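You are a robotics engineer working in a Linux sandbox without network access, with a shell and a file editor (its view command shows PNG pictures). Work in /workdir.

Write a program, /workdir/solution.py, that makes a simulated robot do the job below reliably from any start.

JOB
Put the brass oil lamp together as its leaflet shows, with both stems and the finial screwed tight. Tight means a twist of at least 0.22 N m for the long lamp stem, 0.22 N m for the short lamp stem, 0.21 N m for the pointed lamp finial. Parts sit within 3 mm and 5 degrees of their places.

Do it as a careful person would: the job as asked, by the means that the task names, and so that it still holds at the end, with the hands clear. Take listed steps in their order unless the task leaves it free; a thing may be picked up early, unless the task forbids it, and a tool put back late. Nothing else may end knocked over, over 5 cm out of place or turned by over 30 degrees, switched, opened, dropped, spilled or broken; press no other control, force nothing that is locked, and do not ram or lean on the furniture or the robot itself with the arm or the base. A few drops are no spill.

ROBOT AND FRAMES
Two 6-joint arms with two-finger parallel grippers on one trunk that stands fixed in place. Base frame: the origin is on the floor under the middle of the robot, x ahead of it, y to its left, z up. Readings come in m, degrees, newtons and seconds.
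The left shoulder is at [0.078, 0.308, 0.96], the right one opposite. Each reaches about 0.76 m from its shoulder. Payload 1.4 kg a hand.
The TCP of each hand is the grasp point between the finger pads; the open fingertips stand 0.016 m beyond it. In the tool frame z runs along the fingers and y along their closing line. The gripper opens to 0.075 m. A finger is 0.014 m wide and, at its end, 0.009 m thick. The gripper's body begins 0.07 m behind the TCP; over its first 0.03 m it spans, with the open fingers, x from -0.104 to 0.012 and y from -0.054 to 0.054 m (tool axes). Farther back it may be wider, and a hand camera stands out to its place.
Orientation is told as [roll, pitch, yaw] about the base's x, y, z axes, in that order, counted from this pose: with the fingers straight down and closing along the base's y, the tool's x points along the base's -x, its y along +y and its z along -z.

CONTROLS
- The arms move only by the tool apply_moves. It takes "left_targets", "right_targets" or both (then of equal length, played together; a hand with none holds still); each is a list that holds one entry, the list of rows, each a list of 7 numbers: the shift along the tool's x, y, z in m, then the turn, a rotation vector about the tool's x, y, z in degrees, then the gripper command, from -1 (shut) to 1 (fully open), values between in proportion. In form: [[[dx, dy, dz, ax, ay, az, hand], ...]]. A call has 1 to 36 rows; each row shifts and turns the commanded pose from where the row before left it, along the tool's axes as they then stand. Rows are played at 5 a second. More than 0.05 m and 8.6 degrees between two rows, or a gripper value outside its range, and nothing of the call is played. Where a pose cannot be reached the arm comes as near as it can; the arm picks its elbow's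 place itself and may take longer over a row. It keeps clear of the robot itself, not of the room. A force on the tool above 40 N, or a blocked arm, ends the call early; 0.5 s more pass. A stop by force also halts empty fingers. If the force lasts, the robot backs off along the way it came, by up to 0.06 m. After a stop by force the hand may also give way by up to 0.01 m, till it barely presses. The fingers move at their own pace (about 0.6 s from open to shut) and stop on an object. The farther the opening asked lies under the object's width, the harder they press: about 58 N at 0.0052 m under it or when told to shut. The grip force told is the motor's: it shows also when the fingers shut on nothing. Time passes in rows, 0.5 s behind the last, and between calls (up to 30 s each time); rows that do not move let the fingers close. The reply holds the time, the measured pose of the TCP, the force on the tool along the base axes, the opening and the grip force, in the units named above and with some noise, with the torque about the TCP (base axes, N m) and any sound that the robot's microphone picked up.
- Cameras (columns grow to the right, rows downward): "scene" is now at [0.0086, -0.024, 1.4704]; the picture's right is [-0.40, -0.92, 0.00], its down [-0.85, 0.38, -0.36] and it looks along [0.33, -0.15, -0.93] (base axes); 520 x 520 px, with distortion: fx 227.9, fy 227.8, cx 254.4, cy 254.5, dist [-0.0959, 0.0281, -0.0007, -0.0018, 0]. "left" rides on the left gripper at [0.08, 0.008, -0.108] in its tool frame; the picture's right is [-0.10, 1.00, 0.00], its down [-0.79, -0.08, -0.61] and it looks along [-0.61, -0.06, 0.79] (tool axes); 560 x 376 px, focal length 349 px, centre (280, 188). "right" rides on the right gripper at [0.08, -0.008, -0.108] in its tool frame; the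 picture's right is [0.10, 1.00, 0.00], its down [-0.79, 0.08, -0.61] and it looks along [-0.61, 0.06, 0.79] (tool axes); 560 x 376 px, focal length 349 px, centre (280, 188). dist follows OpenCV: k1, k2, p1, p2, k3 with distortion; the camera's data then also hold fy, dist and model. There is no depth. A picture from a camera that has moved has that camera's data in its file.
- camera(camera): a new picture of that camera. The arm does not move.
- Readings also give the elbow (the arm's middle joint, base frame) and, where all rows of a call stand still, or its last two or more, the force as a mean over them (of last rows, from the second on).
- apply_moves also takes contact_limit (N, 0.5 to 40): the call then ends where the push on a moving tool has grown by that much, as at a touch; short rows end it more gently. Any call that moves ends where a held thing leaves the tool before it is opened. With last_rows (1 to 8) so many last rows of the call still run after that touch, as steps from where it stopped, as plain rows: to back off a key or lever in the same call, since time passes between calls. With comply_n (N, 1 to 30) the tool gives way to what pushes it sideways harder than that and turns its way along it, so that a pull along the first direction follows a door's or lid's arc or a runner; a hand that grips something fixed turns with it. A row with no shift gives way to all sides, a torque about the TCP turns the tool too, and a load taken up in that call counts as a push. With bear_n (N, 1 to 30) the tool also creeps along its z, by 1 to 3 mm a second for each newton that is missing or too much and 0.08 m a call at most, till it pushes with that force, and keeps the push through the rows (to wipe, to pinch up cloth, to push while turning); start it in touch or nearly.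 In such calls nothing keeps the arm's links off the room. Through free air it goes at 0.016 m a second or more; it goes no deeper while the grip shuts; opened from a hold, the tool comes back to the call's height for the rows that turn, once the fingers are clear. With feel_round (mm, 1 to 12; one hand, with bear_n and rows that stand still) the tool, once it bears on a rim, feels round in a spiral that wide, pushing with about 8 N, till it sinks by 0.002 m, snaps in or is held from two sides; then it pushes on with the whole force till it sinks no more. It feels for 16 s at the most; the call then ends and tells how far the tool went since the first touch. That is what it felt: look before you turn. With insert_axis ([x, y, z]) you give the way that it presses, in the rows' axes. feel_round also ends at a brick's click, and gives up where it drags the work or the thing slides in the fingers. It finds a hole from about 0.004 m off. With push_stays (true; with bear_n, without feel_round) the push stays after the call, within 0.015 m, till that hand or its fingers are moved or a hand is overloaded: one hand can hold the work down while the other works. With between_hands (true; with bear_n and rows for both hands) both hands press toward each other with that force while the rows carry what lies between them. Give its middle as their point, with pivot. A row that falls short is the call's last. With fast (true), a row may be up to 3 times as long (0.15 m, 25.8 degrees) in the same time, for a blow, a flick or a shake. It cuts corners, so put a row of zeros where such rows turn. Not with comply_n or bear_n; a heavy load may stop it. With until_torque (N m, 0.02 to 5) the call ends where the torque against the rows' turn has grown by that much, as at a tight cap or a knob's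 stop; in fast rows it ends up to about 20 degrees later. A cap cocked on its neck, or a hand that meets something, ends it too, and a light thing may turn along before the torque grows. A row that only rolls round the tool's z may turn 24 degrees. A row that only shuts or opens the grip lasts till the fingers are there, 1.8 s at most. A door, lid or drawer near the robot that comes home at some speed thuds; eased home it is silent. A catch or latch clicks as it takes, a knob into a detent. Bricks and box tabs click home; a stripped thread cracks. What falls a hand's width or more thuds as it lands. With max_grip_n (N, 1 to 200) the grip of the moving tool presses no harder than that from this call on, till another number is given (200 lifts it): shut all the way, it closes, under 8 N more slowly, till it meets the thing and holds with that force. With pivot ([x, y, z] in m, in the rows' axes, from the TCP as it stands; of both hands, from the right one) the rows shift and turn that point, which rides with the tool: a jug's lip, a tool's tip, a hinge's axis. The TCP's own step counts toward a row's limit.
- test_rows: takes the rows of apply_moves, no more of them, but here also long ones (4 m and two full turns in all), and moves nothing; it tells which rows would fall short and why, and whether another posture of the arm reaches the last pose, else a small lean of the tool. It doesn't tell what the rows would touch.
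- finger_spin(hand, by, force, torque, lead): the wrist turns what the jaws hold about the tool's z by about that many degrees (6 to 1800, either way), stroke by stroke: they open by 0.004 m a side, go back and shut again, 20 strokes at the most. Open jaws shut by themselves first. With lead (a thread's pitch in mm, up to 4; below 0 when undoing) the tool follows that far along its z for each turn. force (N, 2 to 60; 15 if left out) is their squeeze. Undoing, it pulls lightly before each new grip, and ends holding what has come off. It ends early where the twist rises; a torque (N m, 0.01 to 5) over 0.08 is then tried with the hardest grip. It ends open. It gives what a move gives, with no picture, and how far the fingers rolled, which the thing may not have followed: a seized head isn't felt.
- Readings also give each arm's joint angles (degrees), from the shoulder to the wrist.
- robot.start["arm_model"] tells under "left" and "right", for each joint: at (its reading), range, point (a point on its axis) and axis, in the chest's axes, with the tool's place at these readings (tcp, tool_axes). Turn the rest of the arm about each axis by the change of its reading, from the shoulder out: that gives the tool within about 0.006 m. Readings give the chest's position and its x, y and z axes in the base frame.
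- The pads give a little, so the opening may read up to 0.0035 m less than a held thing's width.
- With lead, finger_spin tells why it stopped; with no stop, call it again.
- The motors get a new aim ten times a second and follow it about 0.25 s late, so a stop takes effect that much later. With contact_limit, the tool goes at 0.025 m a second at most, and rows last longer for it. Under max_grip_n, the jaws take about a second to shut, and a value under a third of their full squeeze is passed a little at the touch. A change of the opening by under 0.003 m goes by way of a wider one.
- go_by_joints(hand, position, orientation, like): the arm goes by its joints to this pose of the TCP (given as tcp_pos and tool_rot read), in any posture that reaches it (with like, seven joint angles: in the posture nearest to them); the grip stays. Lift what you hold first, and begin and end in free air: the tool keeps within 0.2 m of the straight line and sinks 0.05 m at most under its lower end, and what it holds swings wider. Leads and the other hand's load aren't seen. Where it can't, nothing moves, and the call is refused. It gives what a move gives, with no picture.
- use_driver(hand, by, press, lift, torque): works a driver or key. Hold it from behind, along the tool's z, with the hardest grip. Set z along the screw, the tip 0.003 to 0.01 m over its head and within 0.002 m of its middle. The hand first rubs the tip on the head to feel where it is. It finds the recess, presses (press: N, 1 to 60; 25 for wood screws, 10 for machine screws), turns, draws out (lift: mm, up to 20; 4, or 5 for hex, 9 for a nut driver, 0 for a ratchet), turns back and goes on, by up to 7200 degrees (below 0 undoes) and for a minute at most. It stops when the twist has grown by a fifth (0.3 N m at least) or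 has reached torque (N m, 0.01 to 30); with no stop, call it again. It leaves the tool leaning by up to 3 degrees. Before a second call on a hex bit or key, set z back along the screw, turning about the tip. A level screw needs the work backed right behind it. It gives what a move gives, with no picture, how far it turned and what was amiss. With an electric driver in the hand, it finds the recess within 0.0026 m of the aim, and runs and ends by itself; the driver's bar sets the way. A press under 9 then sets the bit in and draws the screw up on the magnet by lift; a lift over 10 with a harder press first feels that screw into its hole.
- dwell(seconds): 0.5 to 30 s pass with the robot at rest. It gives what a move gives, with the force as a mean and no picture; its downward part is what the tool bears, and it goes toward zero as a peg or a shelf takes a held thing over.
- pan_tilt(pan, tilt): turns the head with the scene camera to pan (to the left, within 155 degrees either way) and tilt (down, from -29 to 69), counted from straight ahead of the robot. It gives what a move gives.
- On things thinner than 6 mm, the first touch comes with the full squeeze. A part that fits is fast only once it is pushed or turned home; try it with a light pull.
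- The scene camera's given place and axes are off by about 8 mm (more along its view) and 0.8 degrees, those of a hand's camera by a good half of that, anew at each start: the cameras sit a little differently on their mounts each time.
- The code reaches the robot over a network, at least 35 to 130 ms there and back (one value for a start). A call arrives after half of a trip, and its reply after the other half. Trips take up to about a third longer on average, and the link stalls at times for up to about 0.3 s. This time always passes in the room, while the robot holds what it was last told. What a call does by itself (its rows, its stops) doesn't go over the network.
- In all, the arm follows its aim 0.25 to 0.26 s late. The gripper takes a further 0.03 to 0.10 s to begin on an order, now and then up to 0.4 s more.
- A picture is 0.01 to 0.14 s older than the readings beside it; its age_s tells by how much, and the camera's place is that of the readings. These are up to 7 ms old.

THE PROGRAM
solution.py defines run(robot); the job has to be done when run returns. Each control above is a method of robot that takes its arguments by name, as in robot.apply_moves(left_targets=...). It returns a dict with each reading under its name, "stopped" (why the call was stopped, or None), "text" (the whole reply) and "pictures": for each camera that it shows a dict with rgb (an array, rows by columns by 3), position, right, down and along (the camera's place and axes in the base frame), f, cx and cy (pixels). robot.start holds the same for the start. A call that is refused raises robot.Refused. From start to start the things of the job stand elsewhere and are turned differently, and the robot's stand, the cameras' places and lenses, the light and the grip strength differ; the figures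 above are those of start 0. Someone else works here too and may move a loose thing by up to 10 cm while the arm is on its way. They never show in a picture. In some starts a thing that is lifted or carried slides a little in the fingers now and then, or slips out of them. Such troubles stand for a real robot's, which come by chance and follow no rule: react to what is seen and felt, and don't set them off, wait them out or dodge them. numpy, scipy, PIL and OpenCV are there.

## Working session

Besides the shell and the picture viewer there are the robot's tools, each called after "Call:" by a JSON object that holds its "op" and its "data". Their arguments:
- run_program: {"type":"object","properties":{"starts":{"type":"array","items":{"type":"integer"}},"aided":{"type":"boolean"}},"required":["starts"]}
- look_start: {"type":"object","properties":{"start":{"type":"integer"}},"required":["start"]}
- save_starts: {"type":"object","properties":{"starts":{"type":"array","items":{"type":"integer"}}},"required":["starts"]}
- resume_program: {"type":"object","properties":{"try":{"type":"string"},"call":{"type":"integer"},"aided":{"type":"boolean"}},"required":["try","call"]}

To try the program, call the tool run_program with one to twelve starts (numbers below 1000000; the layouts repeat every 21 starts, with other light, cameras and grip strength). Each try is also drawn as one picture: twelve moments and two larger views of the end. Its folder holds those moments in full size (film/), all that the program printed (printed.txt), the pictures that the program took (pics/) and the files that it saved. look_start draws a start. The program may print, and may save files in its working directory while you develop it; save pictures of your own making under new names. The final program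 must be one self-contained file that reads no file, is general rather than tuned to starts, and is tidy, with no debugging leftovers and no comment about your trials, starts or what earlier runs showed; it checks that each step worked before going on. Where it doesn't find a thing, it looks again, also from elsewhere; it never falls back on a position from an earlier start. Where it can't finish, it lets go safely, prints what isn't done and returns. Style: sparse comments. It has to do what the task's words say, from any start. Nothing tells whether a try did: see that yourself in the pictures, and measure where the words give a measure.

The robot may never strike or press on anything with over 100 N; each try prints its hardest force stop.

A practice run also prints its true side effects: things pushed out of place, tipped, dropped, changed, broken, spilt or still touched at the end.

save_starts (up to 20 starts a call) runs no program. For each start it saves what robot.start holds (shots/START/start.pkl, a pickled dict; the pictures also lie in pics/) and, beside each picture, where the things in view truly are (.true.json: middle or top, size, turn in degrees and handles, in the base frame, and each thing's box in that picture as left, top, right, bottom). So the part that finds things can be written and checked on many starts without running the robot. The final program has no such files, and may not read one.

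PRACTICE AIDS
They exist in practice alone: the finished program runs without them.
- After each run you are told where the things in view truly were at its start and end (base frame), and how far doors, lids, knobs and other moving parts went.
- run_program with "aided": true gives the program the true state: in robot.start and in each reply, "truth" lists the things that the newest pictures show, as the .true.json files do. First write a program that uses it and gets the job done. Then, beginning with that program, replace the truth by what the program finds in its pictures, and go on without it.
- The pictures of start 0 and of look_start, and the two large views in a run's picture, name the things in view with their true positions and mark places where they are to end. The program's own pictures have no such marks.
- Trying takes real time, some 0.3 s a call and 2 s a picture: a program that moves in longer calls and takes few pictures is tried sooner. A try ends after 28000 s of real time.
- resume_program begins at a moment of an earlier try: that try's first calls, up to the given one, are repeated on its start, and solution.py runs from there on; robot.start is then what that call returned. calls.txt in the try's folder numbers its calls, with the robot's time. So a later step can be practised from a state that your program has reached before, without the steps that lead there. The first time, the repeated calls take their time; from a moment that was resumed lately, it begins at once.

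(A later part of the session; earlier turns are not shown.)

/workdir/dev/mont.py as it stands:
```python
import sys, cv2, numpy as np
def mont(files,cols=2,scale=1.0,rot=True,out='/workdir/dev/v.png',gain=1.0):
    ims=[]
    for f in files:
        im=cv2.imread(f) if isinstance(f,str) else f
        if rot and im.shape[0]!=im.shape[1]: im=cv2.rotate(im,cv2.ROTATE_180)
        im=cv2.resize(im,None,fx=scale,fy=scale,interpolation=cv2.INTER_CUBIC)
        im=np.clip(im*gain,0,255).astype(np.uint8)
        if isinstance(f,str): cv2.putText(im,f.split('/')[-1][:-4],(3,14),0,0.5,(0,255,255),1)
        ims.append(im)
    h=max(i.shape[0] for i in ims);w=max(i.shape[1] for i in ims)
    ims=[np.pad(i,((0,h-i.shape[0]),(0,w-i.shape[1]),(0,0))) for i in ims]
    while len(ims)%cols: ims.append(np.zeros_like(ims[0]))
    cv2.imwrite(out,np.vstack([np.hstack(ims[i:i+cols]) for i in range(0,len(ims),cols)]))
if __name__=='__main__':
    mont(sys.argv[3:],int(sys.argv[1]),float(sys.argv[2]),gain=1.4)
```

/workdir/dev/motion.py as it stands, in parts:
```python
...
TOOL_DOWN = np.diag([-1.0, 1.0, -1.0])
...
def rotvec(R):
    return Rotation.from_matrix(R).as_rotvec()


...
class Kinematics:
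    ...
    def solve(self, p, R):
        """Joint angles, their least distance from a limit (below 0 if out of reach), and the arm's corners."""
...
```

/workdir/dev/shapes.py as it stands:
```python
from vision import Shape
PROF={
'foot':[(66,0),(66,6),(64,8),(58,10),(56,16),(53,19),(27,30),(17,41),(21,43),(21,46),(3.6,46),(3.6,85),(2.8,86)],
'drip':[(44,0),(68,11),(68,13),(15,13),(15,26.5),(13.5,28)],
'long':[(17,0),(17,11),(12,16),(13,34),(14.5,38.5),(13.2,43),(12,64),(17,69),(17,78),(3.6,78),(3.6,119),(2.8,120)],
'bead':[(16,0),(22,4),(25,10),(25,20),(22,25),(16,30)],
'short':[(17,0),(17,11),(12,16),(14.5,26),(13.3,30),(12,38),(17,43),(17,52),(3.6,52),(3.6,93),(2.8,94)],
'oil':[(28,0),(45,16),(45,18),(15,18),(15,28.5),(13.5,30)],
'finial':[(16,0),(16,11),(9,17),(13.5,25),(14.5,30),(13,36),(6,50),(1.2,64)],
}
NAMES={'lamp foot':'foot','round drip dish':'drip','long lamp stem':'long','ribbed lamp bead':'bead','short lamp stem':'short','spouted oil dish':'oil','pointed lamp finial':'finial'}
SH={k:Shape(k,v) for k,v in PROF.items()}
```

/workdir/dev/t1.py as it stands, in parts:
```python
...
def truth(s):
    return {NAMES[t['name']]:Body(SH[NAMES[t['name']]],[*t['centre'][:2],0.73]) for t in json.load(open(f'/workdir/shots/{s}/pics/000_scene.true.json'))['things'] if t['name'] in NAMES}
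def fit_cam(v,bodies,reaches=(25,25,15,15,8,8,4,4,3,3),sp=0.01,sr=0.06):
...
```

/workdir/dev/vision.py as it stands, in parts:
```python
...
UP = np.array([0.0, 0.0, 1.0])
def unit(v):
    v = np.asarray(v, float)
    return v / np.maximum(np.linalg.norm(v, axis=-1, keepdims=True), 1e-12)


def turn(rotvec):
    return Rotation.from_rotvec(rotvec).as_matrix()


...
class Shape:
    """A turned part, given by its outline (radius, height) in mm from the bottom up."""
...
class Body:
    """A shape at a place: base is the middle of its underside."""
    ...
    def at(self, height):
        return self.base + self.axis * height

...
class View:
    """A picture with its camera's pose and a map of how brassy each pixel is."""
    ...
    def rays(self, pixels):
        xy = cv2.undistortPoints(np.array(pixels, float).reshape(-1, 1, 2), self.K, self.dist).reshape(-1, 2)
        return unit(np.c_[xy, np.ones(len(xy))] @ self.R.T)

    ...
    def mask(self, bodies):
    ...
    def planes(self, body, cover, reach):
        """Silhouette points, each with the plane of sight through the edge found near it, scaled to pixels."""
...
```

Call:
{"op": "run_program", "data": {"starts": [0,3,10,20], "aided": true}}

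```text
start 0: the program ran to its end; ended at 160 s after 111 calls; force stops 0; side effects: none; picture: runs/006_start0/film.png
truly, at the start (base frame, m): lamp foot middle [0.428, -0.098, 0.773], turned -47.0 degrees; round drip dish middle [0.667, -0.116, 0.744], turned -44.0 degrees; ribbed lamp bead middle [0.567, 0.025, 0.745], turned 0.0 degrees; spouted oil dish middle [0.574, -0.291, 0.745], turned -67.0 degrees; long lamp stem middle [0.349, 0.032, 0.79], turned 133.0 degrees; short lamp stem middle [0.3, -0.039, 0.777], turned -137.0 degrees; pointed lamp finial middle [0.468, -0.249, 0.762], turned 125.0 degrees; red sweet box tuck flap middle [0.271, 0.49, 0.731], turned to -0.0 degrees (shut 90.0, open 0.0); red sweet box lid middle [0.21, 0.429, 0.731], turned to -0.0 degrees (shut 90.0, open 0.0); red sweet box right lid wing middle [0.285, 0.354, 0.731], turned to 0.0 degrees (shut 90.0, open 0.0); red sweet box back wall middle [0.146, 0.365, 0.731], turned to -0.0 degrees (shut 90.0, open 0.0); red sweet box right back ear middle [0.227, 0.282, 0.731], turned to 0.0 degrees (shut 90.0, open 0.0); red sweet box right outer wall middle [0.17, 0.211, 0.731], turned to -0.0 degrees (shut 90.0, open 0.0); red sweet box right wall top middle [0.196, 0.186, 0.731], turned to 0.0 degrees (shut 90.0, open 0.0); red sweet box right inner wall middle [0.221, 0.161, 0.731], turned to 0.0 degrees (shut 90.0, open 0.0); red sweet box left inner wall middle [-0.058, 0.44, 0.731], turned to 0.0 degrees (shut 90.0, open 0.0)
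truly, at the end (base frame, m): lamp foot middle [0.428, -0.098, 0.773], turned -47.0 degrees; round drip dish middle [0.667, -0.116, 0.744], turned -44.0 degrees; ribbed lamp bead middle [0.567, 0.025, 0.745], turned 0.0 degrees; spouted oil dish middle [0.574, -0.291, 0.745], turned -67.0 degrees; long lamp stem middle [0.349, 0.032, 0.79], turned 133.0 degrees; short lamp stem middle [0.3, -0.039, 0.777], turned -137.0 degrees; pointed lamp finial middle [0.468, -0.249, 0.762], turned 125.0 degrees; red sweet box right inner wall middle [0.221, 0.161, 0.731], turned to 0.0 degrees (shut 90.0, open 0.0); red sweet box right wall top middle [0.196, 0.186, 0.731], turned to 0.0 degrees (shut 90.0, open 0.0); red sweet box right outer wall middle [0.17, 0.211, 0.731], turned to -0.0 degrees (shut 90.0, open 0.0); red sweet box right back ear middle [0.227, 0.282, 0.731], turned to 0.0 degrees (shut 90.0, open 0.0); leaflet middle [0.682, 0.131, 0.863], turned -46.0 degrees; red sweet box right lid wing middle [0.285, 0.354, 0.731], turned to 0.0 degrees (shut 90.0, open 0.0); red sweet box back wall middle [0.146, 0.365, 0.731], turned to -0.0 degrees (shut 90.0, open 0.0)
truly, parts that move: red sweet box tuck flap turns from 90 (shut) to 0 (open) degrees: -0 at the start, -0 to -0 on the way, -0 at the end; red sweet box lid turns from 90 (shut) to 0 (open) degrees: -0 at the start, -0 to -0 on the way, -0 at the end; red sweet box right lid wing turns from 90 (shut) to 0 (open) degrees: 0 at the start, 0 to 0 on the way, 0 at the end; red sweet box back wall turns from 90 (shut) to 0 (open) degrees: -0 at the start, -0 to -0 on the way, -0 at the end; red sweet box right back ear turns from 90 (shut) to 0 (open) degrees: 0 at the start, 0 to 0 on the way, 0 at the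 end; red sweet box right outer wall turns from 90 (shut) to 0 (open) degrees: -0 at the start, -0 to -0 on the way, -0 at the end; red sweet box right wall top turns from 90 (shut) to 0 (open) degrees: 0 at the start, 0 to 0 on the way, 0 at the end; red sweet box right inner wall turns from 90 (shut) to 0 (open) degrees: 0 at the start, 0 to 0 on the way, 0 at the end

start 3: the program ran to its end; ended at 142 s after 111 calls; force stops 0; side effects: none; picture: runs/006_start3/film.png
truly, at the start (base frame, m): lamp foot middle [0.496, -0.139, 0.773], turned 76.0 degrees; round drip dish middle [0.704, -0.073, 0.744], turned -54.0 degrees; ribbed lamp bead middle [0.451, 0.11, 0.745], turned -81.0 degrees; spouted oil dish middle [0.638, -0.271, 0.745], turned -163.0 degrees; long lamp stem middle [0.317, 0.035, 0.79], turned -1.0 degrees; short lamp stem middle [0.419, 0.033, 0.777], turned -122.0 degrees; pointed lamp finial middle [0.564, -0.012, 0.762], turned 107.0 degrees; red sweet box lid middle [0.28, 0.429, 0.731], turned to -0.0 degrees (shut 90.0, open 0.0); red sweet box tuck flap middle [0.341, 0.49, 0.731], turned to -0.0 degrees (shut 90.0, open 0.0); red sweet box left lid wing middle [0.206, 0.504, 0.731], turned to 0.0 degrees (shut 90.0, open 0.0); red sweet box back wall middle [0.217, 0.365, 0.731], turned to -0.0 degrees (shut 90.0, open 0.0); red sweet box right lid wing middle [0.356, 0.354, 0.731], turned to 0.0 degrees (shut 90.0, open 0.0); red sweet box right back ear middle [0.298, 0.282, 0.731], turned to 0.0 degrees (shut 90.0, open 0.0); red sweet box middle [0.152, 0.301, 0.731], turned -45.0 degrees; red sweet box right outer wall middle [0.241, 0.211, 0.731], turned to -0.0 degrees (shut 90.0, open 0.0);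 red sweet box right wall top middle [0.266, 0.186, 0.731], turned to 0.0 degrees (shut 90.0, open 0.0)
truly, at the end (base frame, m): lamp foot middle [0.496, -0.139, 0.773], turned 76.0 degrees; round drip dish middle [0.704, -0.073, 0.744], turned -54.0 degrees; ribbed lamp bead middle [0.451, 0.11, 0.745], turned -81.0 degrees; spouted oil dish middle [0.638, -0.271, 0.745], turned -163.0 degrees; long lamp stem middle [0.317, 0.035, 0.79], turned -1.0 degrees; short lamp stem middle [0.419, 0.033, 0.777], turned -122.0 degrees; pointed lamp finial middle [0.564, -0.012, 0.762], turned 107.0 degrees; red sweet box right inner wall middle [0.291, 0.161, 0.731], turned to 0.0 degrees (shut 90.0, open 0.0); red sweet box right wall top middle [0.266, 0.186, 0.731], turned to 0.0 degrees (shut 90.0, open 0.0); red sweet box right front ear middle [0.17, 0.155, 0.731], turned to -0.0 degrees (shut 90.0, open 0.0); red sweet box right outer wall middle [0.241, 0.211, 0.731], turned to -0.0 degrees (shut 90.0, open 0.0); red sweet box right back ear middle [0.298, 0.282, 0.731], turned to 0.0 degrees (shut 90.0, open 0.0); red sweet box middle [0.152, 0.301, 0.731], turned -45.0 degrees; red sweet box right lid wing middle [0.356, 0.354, 0.731], turned to 0.0 degrees (shut 90.0, open 0.0); red sweet box back wall middle [0.217, 0.365, 0.731], turned to -0.0 degrees (shut 90.0, open 0.0)
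truly, parts that move: red sweet box lid turns from 90 (shut) to 0 (open) degrees: -0 at the start, -0 to -0 on the way, -0 at the end; red sweet box tuck flap turns from 90 (shut) to 0 (open) degrees: -0 at the start, -0 to -0 on the way, -0 at the end; red sweet box left lid wing turns from 90 (shut) to 0 (open) degrees: 0 at the start, 0 to 0 on the way, 0 at the end; red sweet box back wall turns from 90 (shut) to 0 (open) degrees: -0 at the start, -0 to -0 on the way, -0 at the end; red sweet box right lid wing turns from 90 (shut) to 0 (open) degrees: 0 at the start, 0 to 0 on the way, 0 at the end; red sweet box right back ear turns from 90 (shut) to 0 (open) degrees: 0 at the start, 0 to 0 on the way, 0 at the end; red sweet box right outer wall turns from 90 (shut) to 0 (open) degrees: -0 at the start, -0 to -0 on the way, -0 at the end; red sweet box right wall top turns from 90 (shut) to 0 (open) degrees: 0 at the start, 0 to 0 on the way, 0 at the end

start 10: the program ran to its end; ended at 165 s after 111 calls; force stops 0; side effects: none; picture: runs/006_start10/film.png
truly, at the start (base frame, m): lamp foot middle [0.466, -0.058, 0.773], turned -47.0 degrees; round drip dish middle [0.649, -0.115, 0.744], turned -33.0 degrees; ribbed lamp bead middle [0.367, -0.131, 0.745], turned 29.0 degrees; spouted oil dish middle [0.613, -0.302, 0.745], turned 43.0 degrees; long lamp stem middle [0.562, -0.212, 0.79], turned 26.0 degrees; short lamp stem middle [0.414, 0.113, 0.777], turned 42.0 degrees; pointed lamp finial middle [0.39, 0.027, 0.762], turned -80.0 degrees; red sweet box right inner wall middle [0.256, 0.126, 0.731], turned to 0.0 degrees (shut 90.0, open 0.0); red sweet box right wall top middle [0.231, 0.151, 0.731], turned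 to 0.0 degrees (shut 90.0, open 0.0); red sweet box right outer wall middle [0.206, 0.176, 0.731], turned to -0.0 degrees (shut 90.0, open 0.0); red sweet box right back ear middle [0.263, 0.247, 0.731], turned to 0.0 degrees (shut 90.0, open 0.0); red sweet box right lid wing middle [0.32, 0.319, 0.731], turned to 0.0 degrees (shut 90.0, open 0.0); red sweet box middle [0.117, 0.265, 0.731], turned -45.0 degrees; red sweet box back wall middle [0.181, 0.33, 0.731], turned to -0.0 degrees (shut 90.0, open 0.0); red sweet box lid middle [0.245, 0.393, 0.731], turned to -0.0 degrees (shut 90.0, open 0.0); leaflet middle [0.708, 0.112, 0.863], turned -44.0 degrees
truly, at the end (base frame, m): lamp foot middle [0.466, -0.058, 0.773], turned -47.0 degrees; round drip dish middle [0.649, -0.115, 0.744], turned -33.0 degrees; ribbed lamp bead middle [0.367, -0.131, 0.745], turned 29.0 degrees; spouted oil dish middle [0.613, -0.302, 0.745], turned 43.0 degrees; long lamp stem middle [0.562, -0.212, 0.79], turned 26.0 degrees; short lamp stem middle [0.414, 0.113, 0.777], turned 42.0 degrees; pointed lamp finial middle [0.39, 0.027, 0.762], turned -80.0 degrees; red sweet box right inner wall middle [0.256, 0.126, 0.731], turned to 0.0 degrees (shut 90.0, open 0.0); red sweet box right wall top middle [0.231, 0.151, 0.731], turned to 0.0 degrees (shut 90.0, open 0.0); red sweet box right outer wall middle [0.206, 0.176, 0.731], turned to -0.0 degrees (shut 90.0, open 0.0); red sweet box right back ear middle [0.263, 0.247, 0.731], turned to 0.0 degrees (shut 90.0, open 0.0); red sweet box right lid wing middle [0.32, 0.319, 0.731], turned to 0.0 degrees (shut 90.0, open 0.0); red sweet box middle [0.117, 0.265, 0.731], turned -45.0 degrees; red sweet box back wall middle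 [0.181, 0.33, 0.731], turned to -0.0 degrees (shut 90.0, open 0.0); leaflet middle [0.708, 0.112, 0.863], turned -44.0 degrees; red sweet box lid middle [0.245, 0.393, 0.731], turned to -0.0 degrees (shut 90.0, open 0.0)
truly, parts that move: red sweet box right inner wall turns from 90 (shut) to 0 (open) degrees: 0 at the start, 0 to 0 on the way, 0 at the end; red sweet box right wall top turns from 90 (shut) to 0 (open) degrees: 0 at the start, 0 to 0 on the way, 0 at the end; red sweet box right outer wall turns from 90 (shut) to 0 (open) degrees: -0 at the start, -0 to -0 on the way, -0 at the end; red sweet box right back ear turns from 90 (shut) to 0 (open) degrees: 0 at the start, 0 to 0 on the way, 0 at the end; red sweet box right lid wing turns from 90 (shut) to 0 (open) degrees: 0 at the start, 0 to 0 on the way, 0 at the end; red sweet box back wall turns from 90 (shut) to 0 (open) degrees: -0 at the start, -0 to -0 on the way, -0 at the end; red sweet box lid turns from 90 (shut) to 0 (open) degrees: -0 at the start, -0 to -0 on the way, -0 at the end; red sweet box tuck flap turns from 90 (shut) to 0 (open) degrees: -0 at the start, -0 to -0 on the way, -0 at the end

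start 20: the program ran to its end; ended at 142 s after 111 calls; force stops 0; side effects: none; picture: runs/006_start20/film.png
truly, at the start (base frame, m): lamp foot middle [0.397, -0.186, 0.773], turned 87.0 degrees; round drip dish middle [0.592, -0.327, 0.744], turned -83.0 degrees; ribbed lamp bead middle [0.401, -0.033, 0.745], turned 177.0 degrees; spouted oil dish middle [0.414, -0.355, 0.745], turned 53.0 degrees; long lamp stem middle [0.61, -0.178, 0.79], turned 167.0 degrees; short lamp stem middle [0.529, -0.08, 0.777], turned -128.0 degrees; pointed lamp finial middle [0.52, 0.074, 0.762], turned -44.0 degrees; red sweet box left front ear middle [0.38, 0.471, 0.731], turned to -0.0 degrees (shut 90.0, open 0.0); red sweet box front wall middle [0.379, 0.355, 0.731], turned to 0.0 degrees (shut 90.0, open 0.0); red sweet box left outer wall middle [0.47, 0.481, 0.731], turned to -0.0 degrees (shut 90.0, open 0.0); red sweet box middle [0.47, 0.355, 0.731], turned -90.0 degrees; red sweet box right front ear middle [0.38, 0.239, 0.731], turned to -0.0 degrees (shut 90.0, open 0.0); red sweet box left wall top middle [0.47, 0.517, 0.731], turned to 0.0 degrees (shut 90.0, open 0.0); red sweet box left inner wall middle [0.47, 0.552, 0.731], turned to 0.0 degrees (shut 90.0, open 0.0); red sweet box right outer wall middle [0.47, 0.229, 0.731], turned to -0.0 degrees (shut 90.0, open 0.0); red sweet box left back ear middle [0.56, 0.471, 0.731], turned to 0.0 degrees (shut 90.0, open 0.0)
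truly, at the end (base frame, m): lamp foot middle [0.397, -0.186, 0.773], turned 87.0 degrees; round drip dish middle [0.592, -0.327, 0.744], turned -83.0 degrees; ribbed lamp bead middle [0.401, -0.033, 0.745], turned 177.0 degrees; spouted oil dish middle [0.414, -0.355, 0.745], turned 53.0 degrees; long lamp stem middle [0.61, -0.178, 0.79], turned 167.0 degrees; short lamp stem middle [0.529, -0.08, 0.777], turned -128.0 degrees; pointed lamp finial middle [0.52, 0.074, 0.762], turned -44.0 degrees; red sweet box right inner wall middle [0.47, 0.158, 0.731], turned to 0.0 degrees (shut 90.0, open 0.0); red sweet box right wall top middle [0.47, 0.193, 0.731], turned to 0.0 degrees (shut 90.0, open 0.0); red sweet box right front ear middle [0.38, 0.239, 0.731], turned to -0.0 degrees (shut 90.0, open 0.0); red sweet box right outer wall middle [0.47, 0.229, 0.731], turned to -0.0 degrees (shut 90.0, open 0.0); red sweet box right back ear middle [0.56, 0.239, 0.731], turned to 0.0 degrees (shut 90.0, open 0.0); red sweet box front wall middle [0.379, 0.355, 0.731], turned to 0.0 degrees (shut 90.0, open 0.0)
truly, parts that move: red sweet box left front ear turns from 90 (shut) to 0 (open) degrees: -0 at the start, -0 to -0 on the way, -0 at the end; red sweet box front wall turns from 90 (shut) to 0 (open) degrees: 0 at the start, 0 to 0 on the way, 0 at the end; red sweet box left outer wall turns from 90 (shut) to 0 (open) degrees: -0 at the start, -0 to -0 on the way, -0 at the end; red sweet box right front ear turns from 90 (shut) to 0 (open) degrees: -0 at the start, -0 to -0 on the way, -0 at the end; red sweet box left wall top turns from 90 (shut) to 0 (open) degrees: 0 at the start, 0 to 0 on the way, 0 at the end; red sweet box left inner wall turns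 from 90 (shut) to 0 (open) degrees: 0 at the start, 0 to 0 on the way, 0 at the end; red sweet box right outer wall turns from 90 (shut) to 0 (open) degrees: -0 at the start, -0 to -0 on the way, -0 at the end; red sweet box left back ear turns from 90 (shut) to 0 (open) degrees: 0 at the start, 0 to 0 on the way, 0 at the end
```

```bash
ls /workdir/runs
```

```text
003_start0
004_start0
005_start0
006_start0
006_start10
006_start20
006_start3
```

```bash
cd /workdir/dev; python3 - <<'E'
import pickle,cv2,numpy as np
from mont import mont
ims=[]
for s in (15,18,20):
    ims.append(pickle.load(open(f'../shots/{s}/start.pkl','rb'))['pictures']['scene']['rgb'][:,:,::-1])
log=pickle.load(open('../runs/006_start3/log.pkl','rb'))
for i in (-5,-4,-1):
    ims.append(list(log[i]['pictures'].values())[0]['rgb'][:,:,::-1])
mont(ims,3,1.0,gain=1.6)
E
```

```text
(no output)
```

View /workdir/dev/v.png

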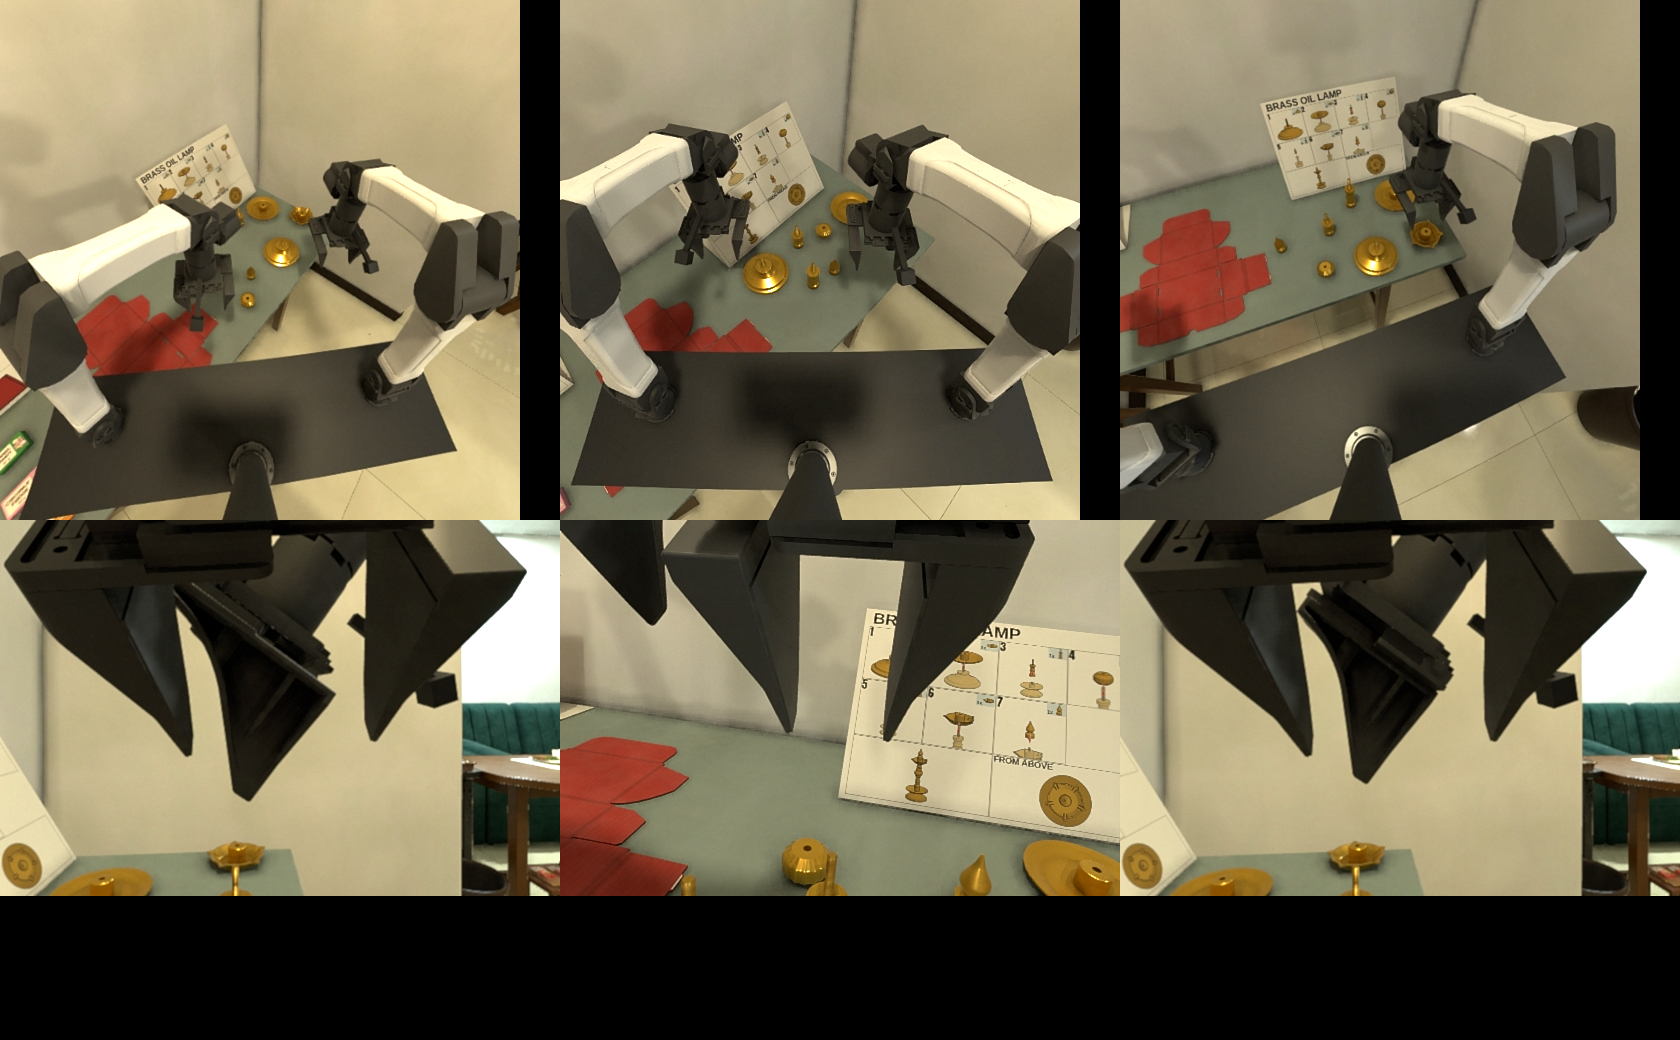

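```bash
cd /workdir/dev; cat > t2.py <<'E'
import pickle,sys
from t1 import *
from motion import *
def coarse(v,bodies,m=45):
    model=v.mask(bodies).astype(np.float32)
    T=model-cv2.GaussianBlur(model,(0,0),8)*0.8
    sc=cv2.matchTemplate(np.pad(v.brass,m),T,cv2.TM_CCORR)
    y,x=np.unravel_index(sc.argmax(),sc.shape)
    ys,xs=np.nonzero(model)
    if len(xs)<50: return
    c=np.array([xs.mean(),ys.mean()]);a,b=v.rays([c,c+[x-m,y-m]])
    v.R=turn(np.cross(b,a))@v.R
if __name__=='__main__':
    data=[]
    for s in (0,3,10,20):
        log=pickle.load(open(f'../runs/006_start{s}/log.pkl','rb'));B=list(truth(s).values())
        for r in log[1:49]:
            h,p=list(r['pictures'].items())[0]
            v=View(p);e0,R0=v.eye.copy(),v.R.copy();coarse(v,B)
            n,e,H=fit_cam(v,B,(15,15,10,10,6,6,4,4,3,3),sp=0.015)
            if H is None: continue
            sd=np.sqrt(np.diag(np.linalg.inv(H)))
            ok=n>120 and e<0.8 and sd[:3].max()<0.002
            data.append(dict(s=s,h=h,r={k:x for k,x in r.items() if k!='pictures'},pic=p,eye=v.eye,R=v.R,n=n,e=e,H=H,ok=ok,e0=e0,R0=R0))
        print(s,sum(d['ok'] for d in data if d['s']==s),np.median([d['e'] for d in data if d['s']==s]))
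    for s,p in [(0,p) for p in pics]:
        v=View(p);e0,R0=v.eye.copy(),v.R.copy();n,e,H=fit_cam(v,list(truth(0).values()))
        data.append(dict(s=0,h=None,pic=p,eye=v.eye,R=v.R,n=n,e=e,H=H,ok=True))
    pickle.dump(data,open('calib.pkl','wb'))
E
time python3 t2.py
cat > t3.py <<'E'
import pickle,sys
from t1 import *
import shapes
from scipy.sparse import lil_matrix
np.set_printoptions(precision=2,suppress=True,linewidth=170)
data=[d for d in pickle.load(open('calib.pkl','rb')) if d['ok']]
PROF={
'foot':[(66,0),(66,6),(64,8),(58,10),(56,16),(53,19),(40,25),(27,30),(21,36),(17,41),(21,43),(21,46),(3.6,46),(3.6,85),(2.8,86)],
'drip':[(44,0),(56,5.5),(68,11),(68,13),(15,13),(15,26.5),(13.5,28)],
'long':[(17,0),(17,11),(12,16),(13,34),(14.5,38.5),(13.2,43),(12,64),(17,69),(17,78),(3.6,78),(3.6,119),(2.8,120)],
'bead':[(16,0),(22,4),(25,10),(25,20),(22,25),(16,30)],
'short':[(17,0),(17,11),(12,16),(13,22),(14.5,26),(13.3,30),(12,38),(17,43),(17,52),(3.6,52),(3.6,93),(2.8,94)],
'oil':[(28,0),(37,8),(45,16),(45,18),(15,18),(15,28.5),(13.5,30)],
'finial':[(16,0),(16,11),(9,17),(13.5,25),(14.5,30),(13,36),(6,50),(1.2,64)],
}
PROF={k:np.array(v,float) for k,v in PROF.items()};P0={k:v.copy() for k,v in PROF.items()}
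pos={s:{k:b.base.copy() for k,b in truth(s).items()} for s in (0,3,10,20)};pos0={s:{k:v.copy() for k,v in p.items()} for s,p in pos.items()}
off={};n=0
for k in PROF: off[k]=n;n+=PROF[k].size
for s in pos:
    for k in PROF: off[s,k]=n;n+=2
off['bias']=n;n+=1;bias=0
for it in range(6):
    SHp={k:Shape(k,v) for k,v in PROF.items()}
    HH=np.zeros((n,n));gg=np.zeros(n);back=[];errs={k:[] for k in PROF}
    for d in data:
        v=View(d['pic']);v.eye,v.R=d['eye'],d['R']
        B=[Body(SHp[k],pos[d['s']][k]) for k in PROF];cover=v.mask(B)
        Js=[];Jc=[];rs=[]
        for b in B:
            k=b.shape.name
            P,M,wh,_=v.planes(b,cover,3)
            if not len(P): continue
            r=np.sum(M*(P-v.eye),1)+bias;J=np.zeros((len(P),n));errs[k]+=list(r)
            rad=unit((P-b.base)*[1,1,0]);mr=np.sum(M*rad,1)/1000;mh=M[:,2]/1000
            i0=np.floor(wh).astype(int);fr=wh-i0;N=len(PROF[k])
            for ii,w in ((i0-1,1-fr),(i0,fr)):
                ii=np.clip(ii,0,N-1)
                np.add.at(J,(np.arange(len(P)),off[k]+2*ii),w*mr);np.add.at(J,(np.arange(len(P)),off[k]+2*ii+1),w*mh)
            J[:,off[d['s'],k]:off[d['s'],k]+2]=M[:,:2]/1000;J[:,-1]=1
            Js.append(J);Jc.append(-np.c_[M,np.cross(P-v.eye,M)]);rs.append(r)
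        J,Jc,r=np.vstack(Js),np.vstack(Jc),np.concatenate(rs)
        w=1/(1+(r/0.5)**2)*0.3
        A=Jc.T@(Jc*w[:,None]);Bm=Jc.T@(J*w[:,None]);gc=Jc.T@(w*r)
        HH+=J.T@(J*w[:,None])-Bm.T@np.linalg.solve(A,Bm);gg+=J.T@(w*r)-Bm.T@np.linalg.solve(A,gc);back.append((A,Bm,gc))
    for k in PROF:
        W=np.ones(PROF[k].shape)/1.0**2;W[0,1]=W[-1,1]=1e4
        i=np.arange(PROF[k].size)+off[k];HH[i,i]+=W.ravel();gg[i]+=(W*(PROF[k]-P0[k])).ravel()
        for j in range(len(P0[k])-1):
            for c in (0,1):
                if P0[k][j,c]==P0[k][j+1,c]:
                    a,b=off[k]+2*j+c,off[k]+2*j+2+c;e=PROF[k][j,c]-PROF[k][j+1,c]
                    HH[a,a]+=1e4;HH[b,b]+=1e4;HH[a,b]-=1e4;HH[b,a]-=1e4;gg[a]+=1e4*e;gg[b]-=1e4*e
        for s in pos:
            i=np.arange(2)+off[s,k];HH[i,i]+=1/0.3**2;gg[i]+=(pos[s][k]-pos0[s][k])[:2]*1000/0.3**2
    x=-np.linalg.solve(HH,gg);bias+=x[-1]
    for k in PROF:
        PROF[k]+=x[off[k]:off[k]+PROF[k].size].reshape(-1,2)
        for s in pos: pos[s][k][:2]+=x[off[s,k]:off[s,k]+2]/1000
    for d,(A,Bm,gc) in zip(data,back):
        c=-np.linalg.solve(A,gc+Bm@x);d['eye']=d['eye']+c[:3];d['R']=turn(c[3:])@d['R'];d['H']=A
    print(it,'bias',round(bias,3),{k:round(float(np.median(np.abs(e))),3) for k,e in errs.items()})
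for k in PROF: print(f"'{k}':",[tuple(map(float,x)) for x in PROF[k].round(1)],',')
print(np.array([[(pos[s][k]-pos0[s][k])[:2]*1000 for k in PROF] for s in pos]).reshape(4,-1))
pickle.dump((data,pos,PROF),open('calib2.pkl','wb'))
E
time python3 t3.py
```

```text
0 48 0.41682268100440334
3 48 0.4295244041871249
10 48 0.3888825437259438
20 47 0.3561312019159159
0 bias -0.184 {'foot': 0.417, 'drip': 0.287, 'long': 0.39, 'bead': 0.485, 'short': 0.373, 'oil': 1.048, 'finial': 0.45}
1 bias -0.253 {'foot': 0.31, 'drip': 0.193, 'long': 0.24, 'bead': 0.354, 'short': 0.218, 'oil': 0.972, 'finial': 0.265}
2 bias -0.281 {'foot': 0.281, 'drip': 0.184, 'long': 0.213, 'bead': 0.311, 'short': 0.205, 'oil': 0.858, 'finial': 0.232}
3 bias -0.292 {'foot': 0.278, 'drip': 0.182, 'long': 0.21, 'bead': 0.303, 'short': 0.204, 'oil': 0.783, 'finial': 0.225}
4 bias -0.3 {'foot': 0.31, 'drip': 0.184, 'long': 0.208, 'bead': 0.303, 'short': 0.204, 'oil': 0.713, 'finial': 0.221}
5 bias -0.303 {'foot': 0.278, 'drip': 0.184, 'long': 0.207, 'bead': 0.304, 'short': 0.204, 'oil': 0.662, 'finial': 0.223}
'foot': [(65.7, 0.0), (65.7, 6.9), (63.3, 9.5), (58.0, 10.0), (63.1, 10.0), (53.8, 17.4), (39.2, 23.3), (26.6, 29.5), (20.9, 35.9), (17.0, 41.0), (21.5, 41.4), (21.5, 45.2), (3.9, 45.2), (3.9, 83.5), (2.0, 86.0)] ,
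'drip': [(45.8, -0.0), (56.8, 3.8), (68.0, 9.7), (68.0, 11.9), (15.3, 11.9), (15.3, 26.8), (13.7, 28.0)] ,
'long': [(17.2, -0.0), (17.2, 12.5), (11.8, 16.3), (13.5, 34.0), (15.2, 38.7), (13.4, 43.3), (12.0, 64.2), (17.0, 70.3), (17.0, 77.8), (3.9, 77.8), (3.9, 118.3), (2.6, 120.0)] ,
'bead': [(17.0, -0.0), (23.5, 5.4), (25.3, 9.0), (25.3, 19.8), (22.5, 23.6), (15.4, 30.0)] ,
'short': [(17.3, -0.0), (17.3, 12.4), (11.8, 16.3), (13.5, 21.7), (15.3, 25.8), (13.5, 30.0), (12.1, 38.2), (16.9, 44.0), (16.9, 51.7), (3.9, 51.7), (3.9, 92.1), (2.4, 94.0)] ,
'oil': [(31.4, -0.0), (38.3, 6.7), (45.9, 14.2), (45.9, 17.1), (15.2, 17.1), (15.2, 28.6), (14.4, 30.0)] ,
'finial': [(16.2, -0.0), (16.2, 11.9), (8.1, 18.5), (12.9, 26.0), (14.7, 30.6), (13.6, 34.8), (5.3, 50.7), (1.0, 64.0)] ,
[[ 0.24 -0.01 -0.84 -0.67 -0.15  0.09 -0.04 -0.4  -0.06  0.69  1.9   0.76 -1.06 -0.46]
 [ 0.26  0.14  0.04  0.59 -0.26  0.28 -0.09  0.41 -0.21 -0.1   0.18 -1.19  0.08 -0.13]
 [ 0.39 -0.01  0.01 -0.17  0.46 -0.36  0.12 -0.04 -0.1  -0.18 -0.89  1.03  0.02 -0.28]
 [ 1.02 -0.46  0.79 -0.06  0.44  0.6  -0.35 -0.86 -0.1   0.07 -1.69  1.22 -0.13 -0.51]]
real	0m50.075s
user	0m48.869s
sys	0m1.256s

real	0m41.026s
user	1m16.275s
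sys	0m4.426s
```

```bash
cd /workdir/dev; cat > t4.py <<'E'
import pickle,sys
from motion import *
np.set_printoptions(precision=2,suppress=True,linewidth=190)
data,pos,PROF=pickle.load(open('calib2.pkl','rb'))
def axes(k,p,R):
    q,_,c=k.solve(p,R);sh,el,kn,wr=c
    out=unit((wr-k.base)*[1,1,0]);side=np.cross(UP,out);link=unit(wr-kn)
    return q,np.array([k.base,sh,el,kn,wr,wr]),np.array([UP,side,side,side,np.cross(link,side),R[:,2]])
G={}
for d in data:
    if d['h'] is None: continue
    st=pickle.load(open(f"../shots/{d['s']}/start.pkl",'rb'));h=d['h']
    k=Kinematics(st['arm_model'][h],np.array([0,0,0.96]));r=d['r']
    p=np.array(r[h+'_tcp_pos']);R=Rotation.from_euler('xyz',r[h+'_tool_rot'],degrees=True).as_matrix()@TOOL_DOWN
    q,P,A=axes(k,p,R)
    y=np.r_[(d['eye']-d['e0'])*1000,np.degrees(rotvec(d['R']@d['R0'].T))]
    Jq=np.vstack([np.cross(A,d['e0']-P).T*1000*np.pi/180,A.T])
    Jc=np.zeros((6,6));Jc[:3,:3]=R;Jc[3:,3:]=R
    # gravity torques
    ms=[((P[1]+P[2])/2,1.2,2),((P[2]+P[3])/2,1.0,3),((P[3]+P[4])/2,0.45,4),(P[4],0.4,5),(p+R@[-0.03,0,-0.09],0.7,6)]
    tau=np.array([sum(A[j]@np.cross(c-P[j],[0,0,-9.81*m]) for c,m,n in ms if j<n) for j in range(6)])
    sg=np.array([k.side,1,1,1,-k.side,k.side])
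    S=np.diag([1e-3]*3+[np.pi/180]*3);C=np.linalg.inv(S@d['H']@S)*4+np.diag([0.2**2]*3+[0.04**2]*3)
    G.setdefault((d['s'],h),[]).append(dict(y=y,Jq=Jq,Jc=Jc,tau=tau,q=q*sg,W=np.linalg.cholesky(np.linalg.inv(C)).T,e0=d['e0']))
for key,L in G.items():
    for i,d in enumerate(L): d['dir']=np.sign(d['q']-L[i-1]['q']) if i else np.zeros(6)
    Y=np.array([d['y'] for d in L]);print(key,'raw mean',Y.mean(0),'sd',Y.std(0))
    for name,f in (('off',lambda d:[d['Jq'],d['Jc']]),('tau',lambda d:[d['Jq'],d['Jc'],(d['Jq']*d['tau'])[:,1:]]),('dir',lambda d:[d['Jq'],d['Jc'],(d['Jq']*d['tau'])[:,1:],d['Jq']*d['dir']]),
       ('base',lambda d:[d['Jq'],d['Jc'],(d['Jq']*d['tau'])[:,1:],np.eye(6)[:,:3]])):
        X=[np.hstack(f(d)) for d in L];n=X[0].shape[1]
        pr=np.r_[[2]*6,[4]*3,[0.5]*3,[3]*(n-12)]
        x=np.linalg.lstsq(np.vstack([d['W']@a for d,a in zip(L,X)]+[np.diag(1/pr)]),np.r_[np.concatenate([d['W']@d['y'] for d in L]),np.zeros(n)],rcond=None)[0]
        E=np.array([d['y']-a@x for d,a in zip(L,X)]);chi=np.mean([(d['W']@e)**2 for d,e in zip(L,E)])
        print('   ',name,'chi',round(chi,2),E.std(0),'|',x[:6],x[6:12],x[12:])
E
python3 t4.py
```

```text
Traceback (most recent call last):
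  File "/workdir/dev/t4.py", line 14, in <module>
    p=np.array(r[h+'_tcp_pos']);R=Rotation.from_euler('xyz',r[h+'_tool_rot'],degrees=True).as_matrix()@TOOL_DOWN
               ~^^^^^^^^^^^^^^
KeyError: 'right_tcp_pos'
```

```bash
cd /workdir/dev; python3 - <<'E'
import pickle
from motion import *
np.set_printoptions(precision=5,suppress=True,linewidth=190)
data,pos,PROF=pickle.load(open('calib2.pkl','rb'))
print(data[0]['r'].keys())
for h in ('left','right'):
    Ts=[];Rs=[]
    for s in range(21):
        d=pickle.load(open(f'../shots/{s}/start.pkl','rb'));m=d['arm_model'][h]
        R=Rotation.from_matrix(np.array(m['tool_axes']).T).as_matrix();v=View(d['pictures'][h])
        Ts.append(R.T@(v.eye-np.array(d[h+'_tcp_pos'])));Rs.append(R.T@v.R)
    Rm=Rotation.from_matrix(Rs).mean();print(h,np.mean(Ts,0),np.std(Ts,0),Rm.as_rotvec(),Rm.as_matrix().T.round(4).tolist(),np.degrees((Rotation.from_matrix(Rs)*Rm.inv()).magnitude()).max())
E
```

```text
dict_keys(['stopped', 'taken', 'cmd', 'q'])
left [ 0.07965  0.00781 -0.10784] [0.00046 0.00015 0.00065] [-0.49653 -0.54757  1.60154] [[-0.0974, 0.9952, 0.0], [-0.7869, -0.077, -0.6122], [-0.6093, -0.0597, 0.7907]] 0.12525326027070852
right [ 0.07991 -0.00764 -0.10732] [0.00069 0.00048 0.00045] [-0.53359 -0.48393  1.41534] [[0.0975, 0.9952, 0.0001], [-0.7869, 0.0771, -0.6122], [-0.6093, 0.0597, 0.7907]] 0.11769365125748993
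```

```bash
cd /workdir/dev; python3 - <<'E'
t=open('t4.py').read()
t=t.replace("""    p=np.array(r[h+'_tcp_pos']);R=Rotation.from_euler('xyz',r[h+'_tool_rot'],degrees=True).as_matrix()@TOOL_DOWN
""","""    Rs=Rotation.from_matrix(np.array(st['arm_model'][h]['tool_axes']).T).as_matrix();v=View(st['pictures'][h])
    R=d['R0']@v.R.T@Rs;p=d['e0']-R@Rs.T@(v.eye-np.array(st[h+'_tcp_pos']))
""")
open('t4.py','w').write(t)
E
python3 t4.py
```

```text
(0, 'right') raw mean [-0.35  0.17  0.34 -0.73 -0.05 -2.36] sd [1.73 1.58 1.79 0.65 0.67 0.17]
    off chi 4.06 [1.14 1.69 1.22 0.54 0.18 0.13] | [-0.14  0.12  0.24  0.02 -0.89  2.1 ] [-0.39 -2.66 -1.75  0.02 -0.19  0.22] []
    tau chi 3.96 [1.16 1.77 1.21 0.54 0.18 0.13] | [-0.13  0.34  0.1   0.03 -0.9   2.12] [-0.12 -2.6  -1.94  0.03 -0.25  0.22] [-0.01  0.01  0.08 -0.37  1.09]
    dir chi 2.8 [1.21 1.85 1.27 0.55 0.22 0.15] | [-0.2   0.31 -0.23  0.08 -0.89  2.03] [-0.57 -2.3  -1.59  0.05 -0.34  0.21] [-0.01  0.08  0.12 -0.53 -1.04 -0.15 -0.01 -0.06 -0.07 -0.15 -0.03]
    base chi 1.77 [1.05 2.91 1.23 0.58 0.19 0.13] | [ 0.23 -0.79  0.65  0.58 -0.83  2.35] [-0.24 -1.64 -4.94  0.2  -0.36  0.2 ] [ 0.05 -0.04  0.13  0.02  0.6   5.15 -1.21 -5.8 ]
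(0, 'left') raw mean [ -5.34  -8.42 -11.87  -1.64  -1.44  -0.77] sd [1.96 2.01 4.02 0.25 0.65 0.23]
    off chi 7.47 [1.61 3.26 3.41 0.68 0.37 0.25] | [-0.52  0.23  0.14 -1.72 -0.93 -0.03] [ 1.89 -5.98  8.18 -0.77 -0.76  0.2 ] []
    tau chi 4.93 [1.11 2.48 2.63 0.48 0.18 0.19] | [-0.59 -2.04  1.99 -2.3  -0.79 -0.03] [-0.58 -5.01 10.51 -0.54 -0.26  0.17] [ 0.12 -0.13  0.34  1.55  2.2 ]
    dir chi 4.78 [1.19 2.53 2.64 0.49 0.19 0.21] | [-0.6  -2.1   1.81 -2.31 -0.79 -0.03] [-0.54 -5.01 10.64 -0.56 -0.26  0.17] [ 0.12 -0.09  0.31  1.69 -0.78 -0.01 -0.02 -0.01 -0.02  0.02 -0.14]
    base chi 2.06 [0.81 0.98 1.78 0.23 0.12 0.19] | [-0.25  0.41 -0.65 -2.49 -0.76  0.32] [-3.8  -3.56  8.1  -0.37 -0.    0.13] [ 0.01  0.06  0.23  0.17  1.69 -9.04  5.04 -0.52]
(3, 'right') raw mean [ 0.88 -5.39 -3.72 -1.13 -1.03  3.18] sd [3.94 1.76 2.   0.81 0.65 0.34]
    off chi 3.22 [0.99 0.79 1.54 0.32 0.18 0.12] | [ 0.15  0.09  0.37 -0.64  0.07 -3.28] [ 5.14 -1.04 -0.81  0.45 -0.15 -0.18] []
    tau chi 3.01 [1.14 0.83 1.55 0.31 0.19 0.12] | [ 0.18  0.41 -0.61 -0.49  0.04 -3.25] [ 5.5  -1.22 -0.81  0.43 -0.22 -0.17] [-0.02  0.15 -0.06 -0.29  5.01]
    dir chi 2.42 [1.25 0.97 1.56 0.33 0.2  0.12] | [ 0.17  0.63 -0.81 -0.48  0.07 -3.22] [ 5.97 -1.01 -0.96  0.46 -0.26 -0.18] [-0.03  0.16 -0.14 -0.75  3.91 -0.07 -0.02 -0.02 -0.01 -0.09 -0.03]
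    base chi 1.51 [1.03 1.92 1.94 0.36 0.2  0.13] | [ 0.2  -0.23  0.21 -0.95  0.25 -3.22] [ 6.64  1.4  -1.77  0.72 -0.33 -0.26] [ 0.01  0.19 -0.31 -0.04  3.79  4.97  0.17  1.15]
(3, 'left') raw mean [-9.78 -0.07 -0.13 -4.05  1.03  3.1 ] sd [2.84 4.87 4.18 0.44 0.91 0.72]
    off chi 9.62 [1.81 2.99 2.97 0.64 0.34 0.2 ] | [ 1.49 -0.42  1.55 -2.03 -4.43 -2.18] [ 7.98 -0.78 -5.05 -0.23 -1.21 -0.09] []
    tau chi 5.67 [2.59 2.03 2.54 0.31 0.33 0.18] | [ 1.46 -3.11  1.4  -2.4  -4.38 -2.2 ] [ 4.57 -1.36 -2.09 -0.31 -0.53 -0.08] [ 0.15  0.25 -0.26  2.63  1.36]
    dir chi 5.49 [2.57 2.07 2.51 0.32 0.33 0.19] | [ 1.44 -3.22  2.05 -2.47 -4.37 -2.23] [ 4.66 -1.33 -2.18 -0.31 -0.57 -0.08] [ 0.17  0.13 -0.13  2.73  2.65  0.   -0.08 -0.02  0.01  0.   -0.05]
    base chi 2.22 [1.18 0.77 1.63 0.15 0.2  0.16] | [ 1.19 -0.05  0.63 -2.19 -4.3  -2.46] [ 1.94 -1.21 -3.44 -0.38 -0.39 -0.11] [ 0.03 -0.09  0.46  0.47  2.53 -8.47  8.16 -0.33]
(10, 'right') raw mean [ 2.46 -4.98  4.62 -2.74 -0.29  1.4 ] sd [5.58 2.7  4.11 0.34 0.88 0.36]
    off chi 11.82 [1.01 1.68 1.8  0.31 0.19 0.14] | [ 0.41  0.75 -0.02  0.19 -2.31 -1.58] [  0.07  -4.39 -10.36  -0.34   0.26   0.05] []
    tau chi 10.02 [1.1  2.01 1.88 0.23 0.17 0.15] | [ 0.36  1.95 -0.04  1.12 -2.27 -1.66] [ 2.23 -4.76 -9.13 -0.4   0.05  0.05] [-0.05 -0.29  0.92 -1.46 -3.26]
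    dir chi 4.58 [1.16 1.47 2.06 0.24 0.23 0.25] | [ 0.3   1.7   0.51  1.09 -2.27 -1.67] [ 1.82 -3.94 -7.71 -0.32 -0.07  0.02] [-0.03 -0.39  1.15 -1.72 -1.37 -0.27  0.03  0.06  0.06 -0.23 -0.12]
    base chi 1.63 [0.78 1.7  1.63 0.29 0.17 0.15] | [ 0.71 -0.84  1.51  1.23 -2.2  -1.34] [ 3.81 -4.25 -9.11 -0.26 -0.29  0.05] [ 0.06 -0.18  0.29  0.8   1.28 10.74  2.87 -3.48]
(10, 'left') raw mean [ 14.78  10.79 -10.97   5.1    0.77  -6.13] sd [3.87 6.23 3.41 1.45 0.86 0.33]
    off chi 11.81 [2.   1.92 2.17 0.28 0.32 0.22] | [ 0.55  1.77 -0.53  2.17  1.41  6.74] [-7.91 -2.04  6.42  0.44  0.46  0.47] []
    tau chi 7.13 [1.38 2.37 2.18 0.3  0.25 0.18] | [ 0.69  4.12 -3.34  3.22  1.15  6.8 ] [-4.64 -0.54  6.93  0.63 -0.15  0.43] [-0.12  0.19  0.35 -1.69  4.08]
    dir chi 5.29 [1.34 2.16 2.15 0.29 0.26 0.18] | [ 0.69  4.49 -3.25  2.72  1.16  6.85] [-4.89 -0.3   5.09  0.58 -0.22  0.43] [-0.15  0.24  0.38 -1.39  3.37 -0.15  0.04 -0.02  0.13 -0.01 -0.11]
    base chi 2.53 [0.91 1.14 1.05 0.22 0.09 0.16] | [-0.29  0.61  0.51  3.29  0.97  5.99] [-1.2  -2.72  8.    0.29 -0.33  0.46] [ 0.01 -0.12  0.68  0.32  2.76 15.31 -0.43 -3.17]
(20, 'right') raw mean [-11.98  -2.32   2.72  -0.15  -0.02   0.37] sd [3.31 8.18 2.71 0.31 0.31 0.14]
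    off chi 3.15 [1.93 0.95 0.97 0.17 0.2  0.11] | [-0.09  0.3   0.73 -1.14  0.07 -0.25] [ 13.5    0.01 -11.85   0.2    0.42  -0.04] []
    tau chi 2.57 [1.69 0.82 0.99 0.17 0.18 0.1 ] | [-0.05 -0.15 -1.21 -0.42  0.05 -0.22] [14.13 -0.18 -7.48  0.18  0.39 -0.03] [0.02 0.27 0.4  0.96 1.22]
    dir chi 2.34 [1.62 0.86 1.02 0.15 0.16 0.1 ] | [-0.05 -0.11 -0.37 -0.5   0.06 -0.22] [14.08  0.03 -7.96  0.22  0.37 -0.04] [ 0.02  0.12  0.46  0.47  0.37 -0.02 -0.1  -0.04 -0.01 -0.06 -0.03]
    base chi 0.74 [0.78 0.93 1.02 0.2  0.14 0.11] | [ 0.43 -0.68 -0.39 -0.24  0.19  0.06] [14.96  1.37 -5.86  0.34  0.34 -0.07] [ 0.04  0.14  0.47  1.3   0.35  2.83 -4.79 -0.03]
(20, 'left') raw mean [-5.71 -9.01 -6.93 -2.47 -1.93  2.5 ] sd [2.86 1.44 2.4  0.55 0.69 0.36]
    off chi 4.73 [1.56 1.8  1.97 0.3  0.21 0.14] | [-0.45 -0.02  0.51 -1.79 -0.01 -2.83] [-0.46  1.17  2.69  0.15 -1.54 -0.22] []
    tau chi 3.65 [1.14 1.82 1.76 0.22 0.19 0.15] | [-0.44 -2.27  2.28 -2.15  0.02 -2.82] [-1.97  0.2   6.45  0.02 -1.17 -0.19] [ 0.12 -0.17  0.59  1.58 -3.8 ]
    dir chi 3.46 [1.26 1.88 1.77 0.22 0.21 0.16] | [-0.45 -2.56  1.63 -2.11  0.06 -2.87] [-2.09 -0.02  6.88  0.03 -1.13 -0.18] [ 0.14 -0.03  0.42  1.71 -5.36 -0.01 -0.03 -0.01 -0.05  0.   -0.09]
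    base chi 2.16 [0.89 0.84 1.6  0.18 0.15 0.15] | [-0.07 -0.67  0.83 -2.17  0.04 -2.54] [-4.51  0.52  3.22  0.09 -1.03 -0.19] [ 0.06 -0.12  0.46  0.64 -0.64 -7.08  2.   -2.24]
```

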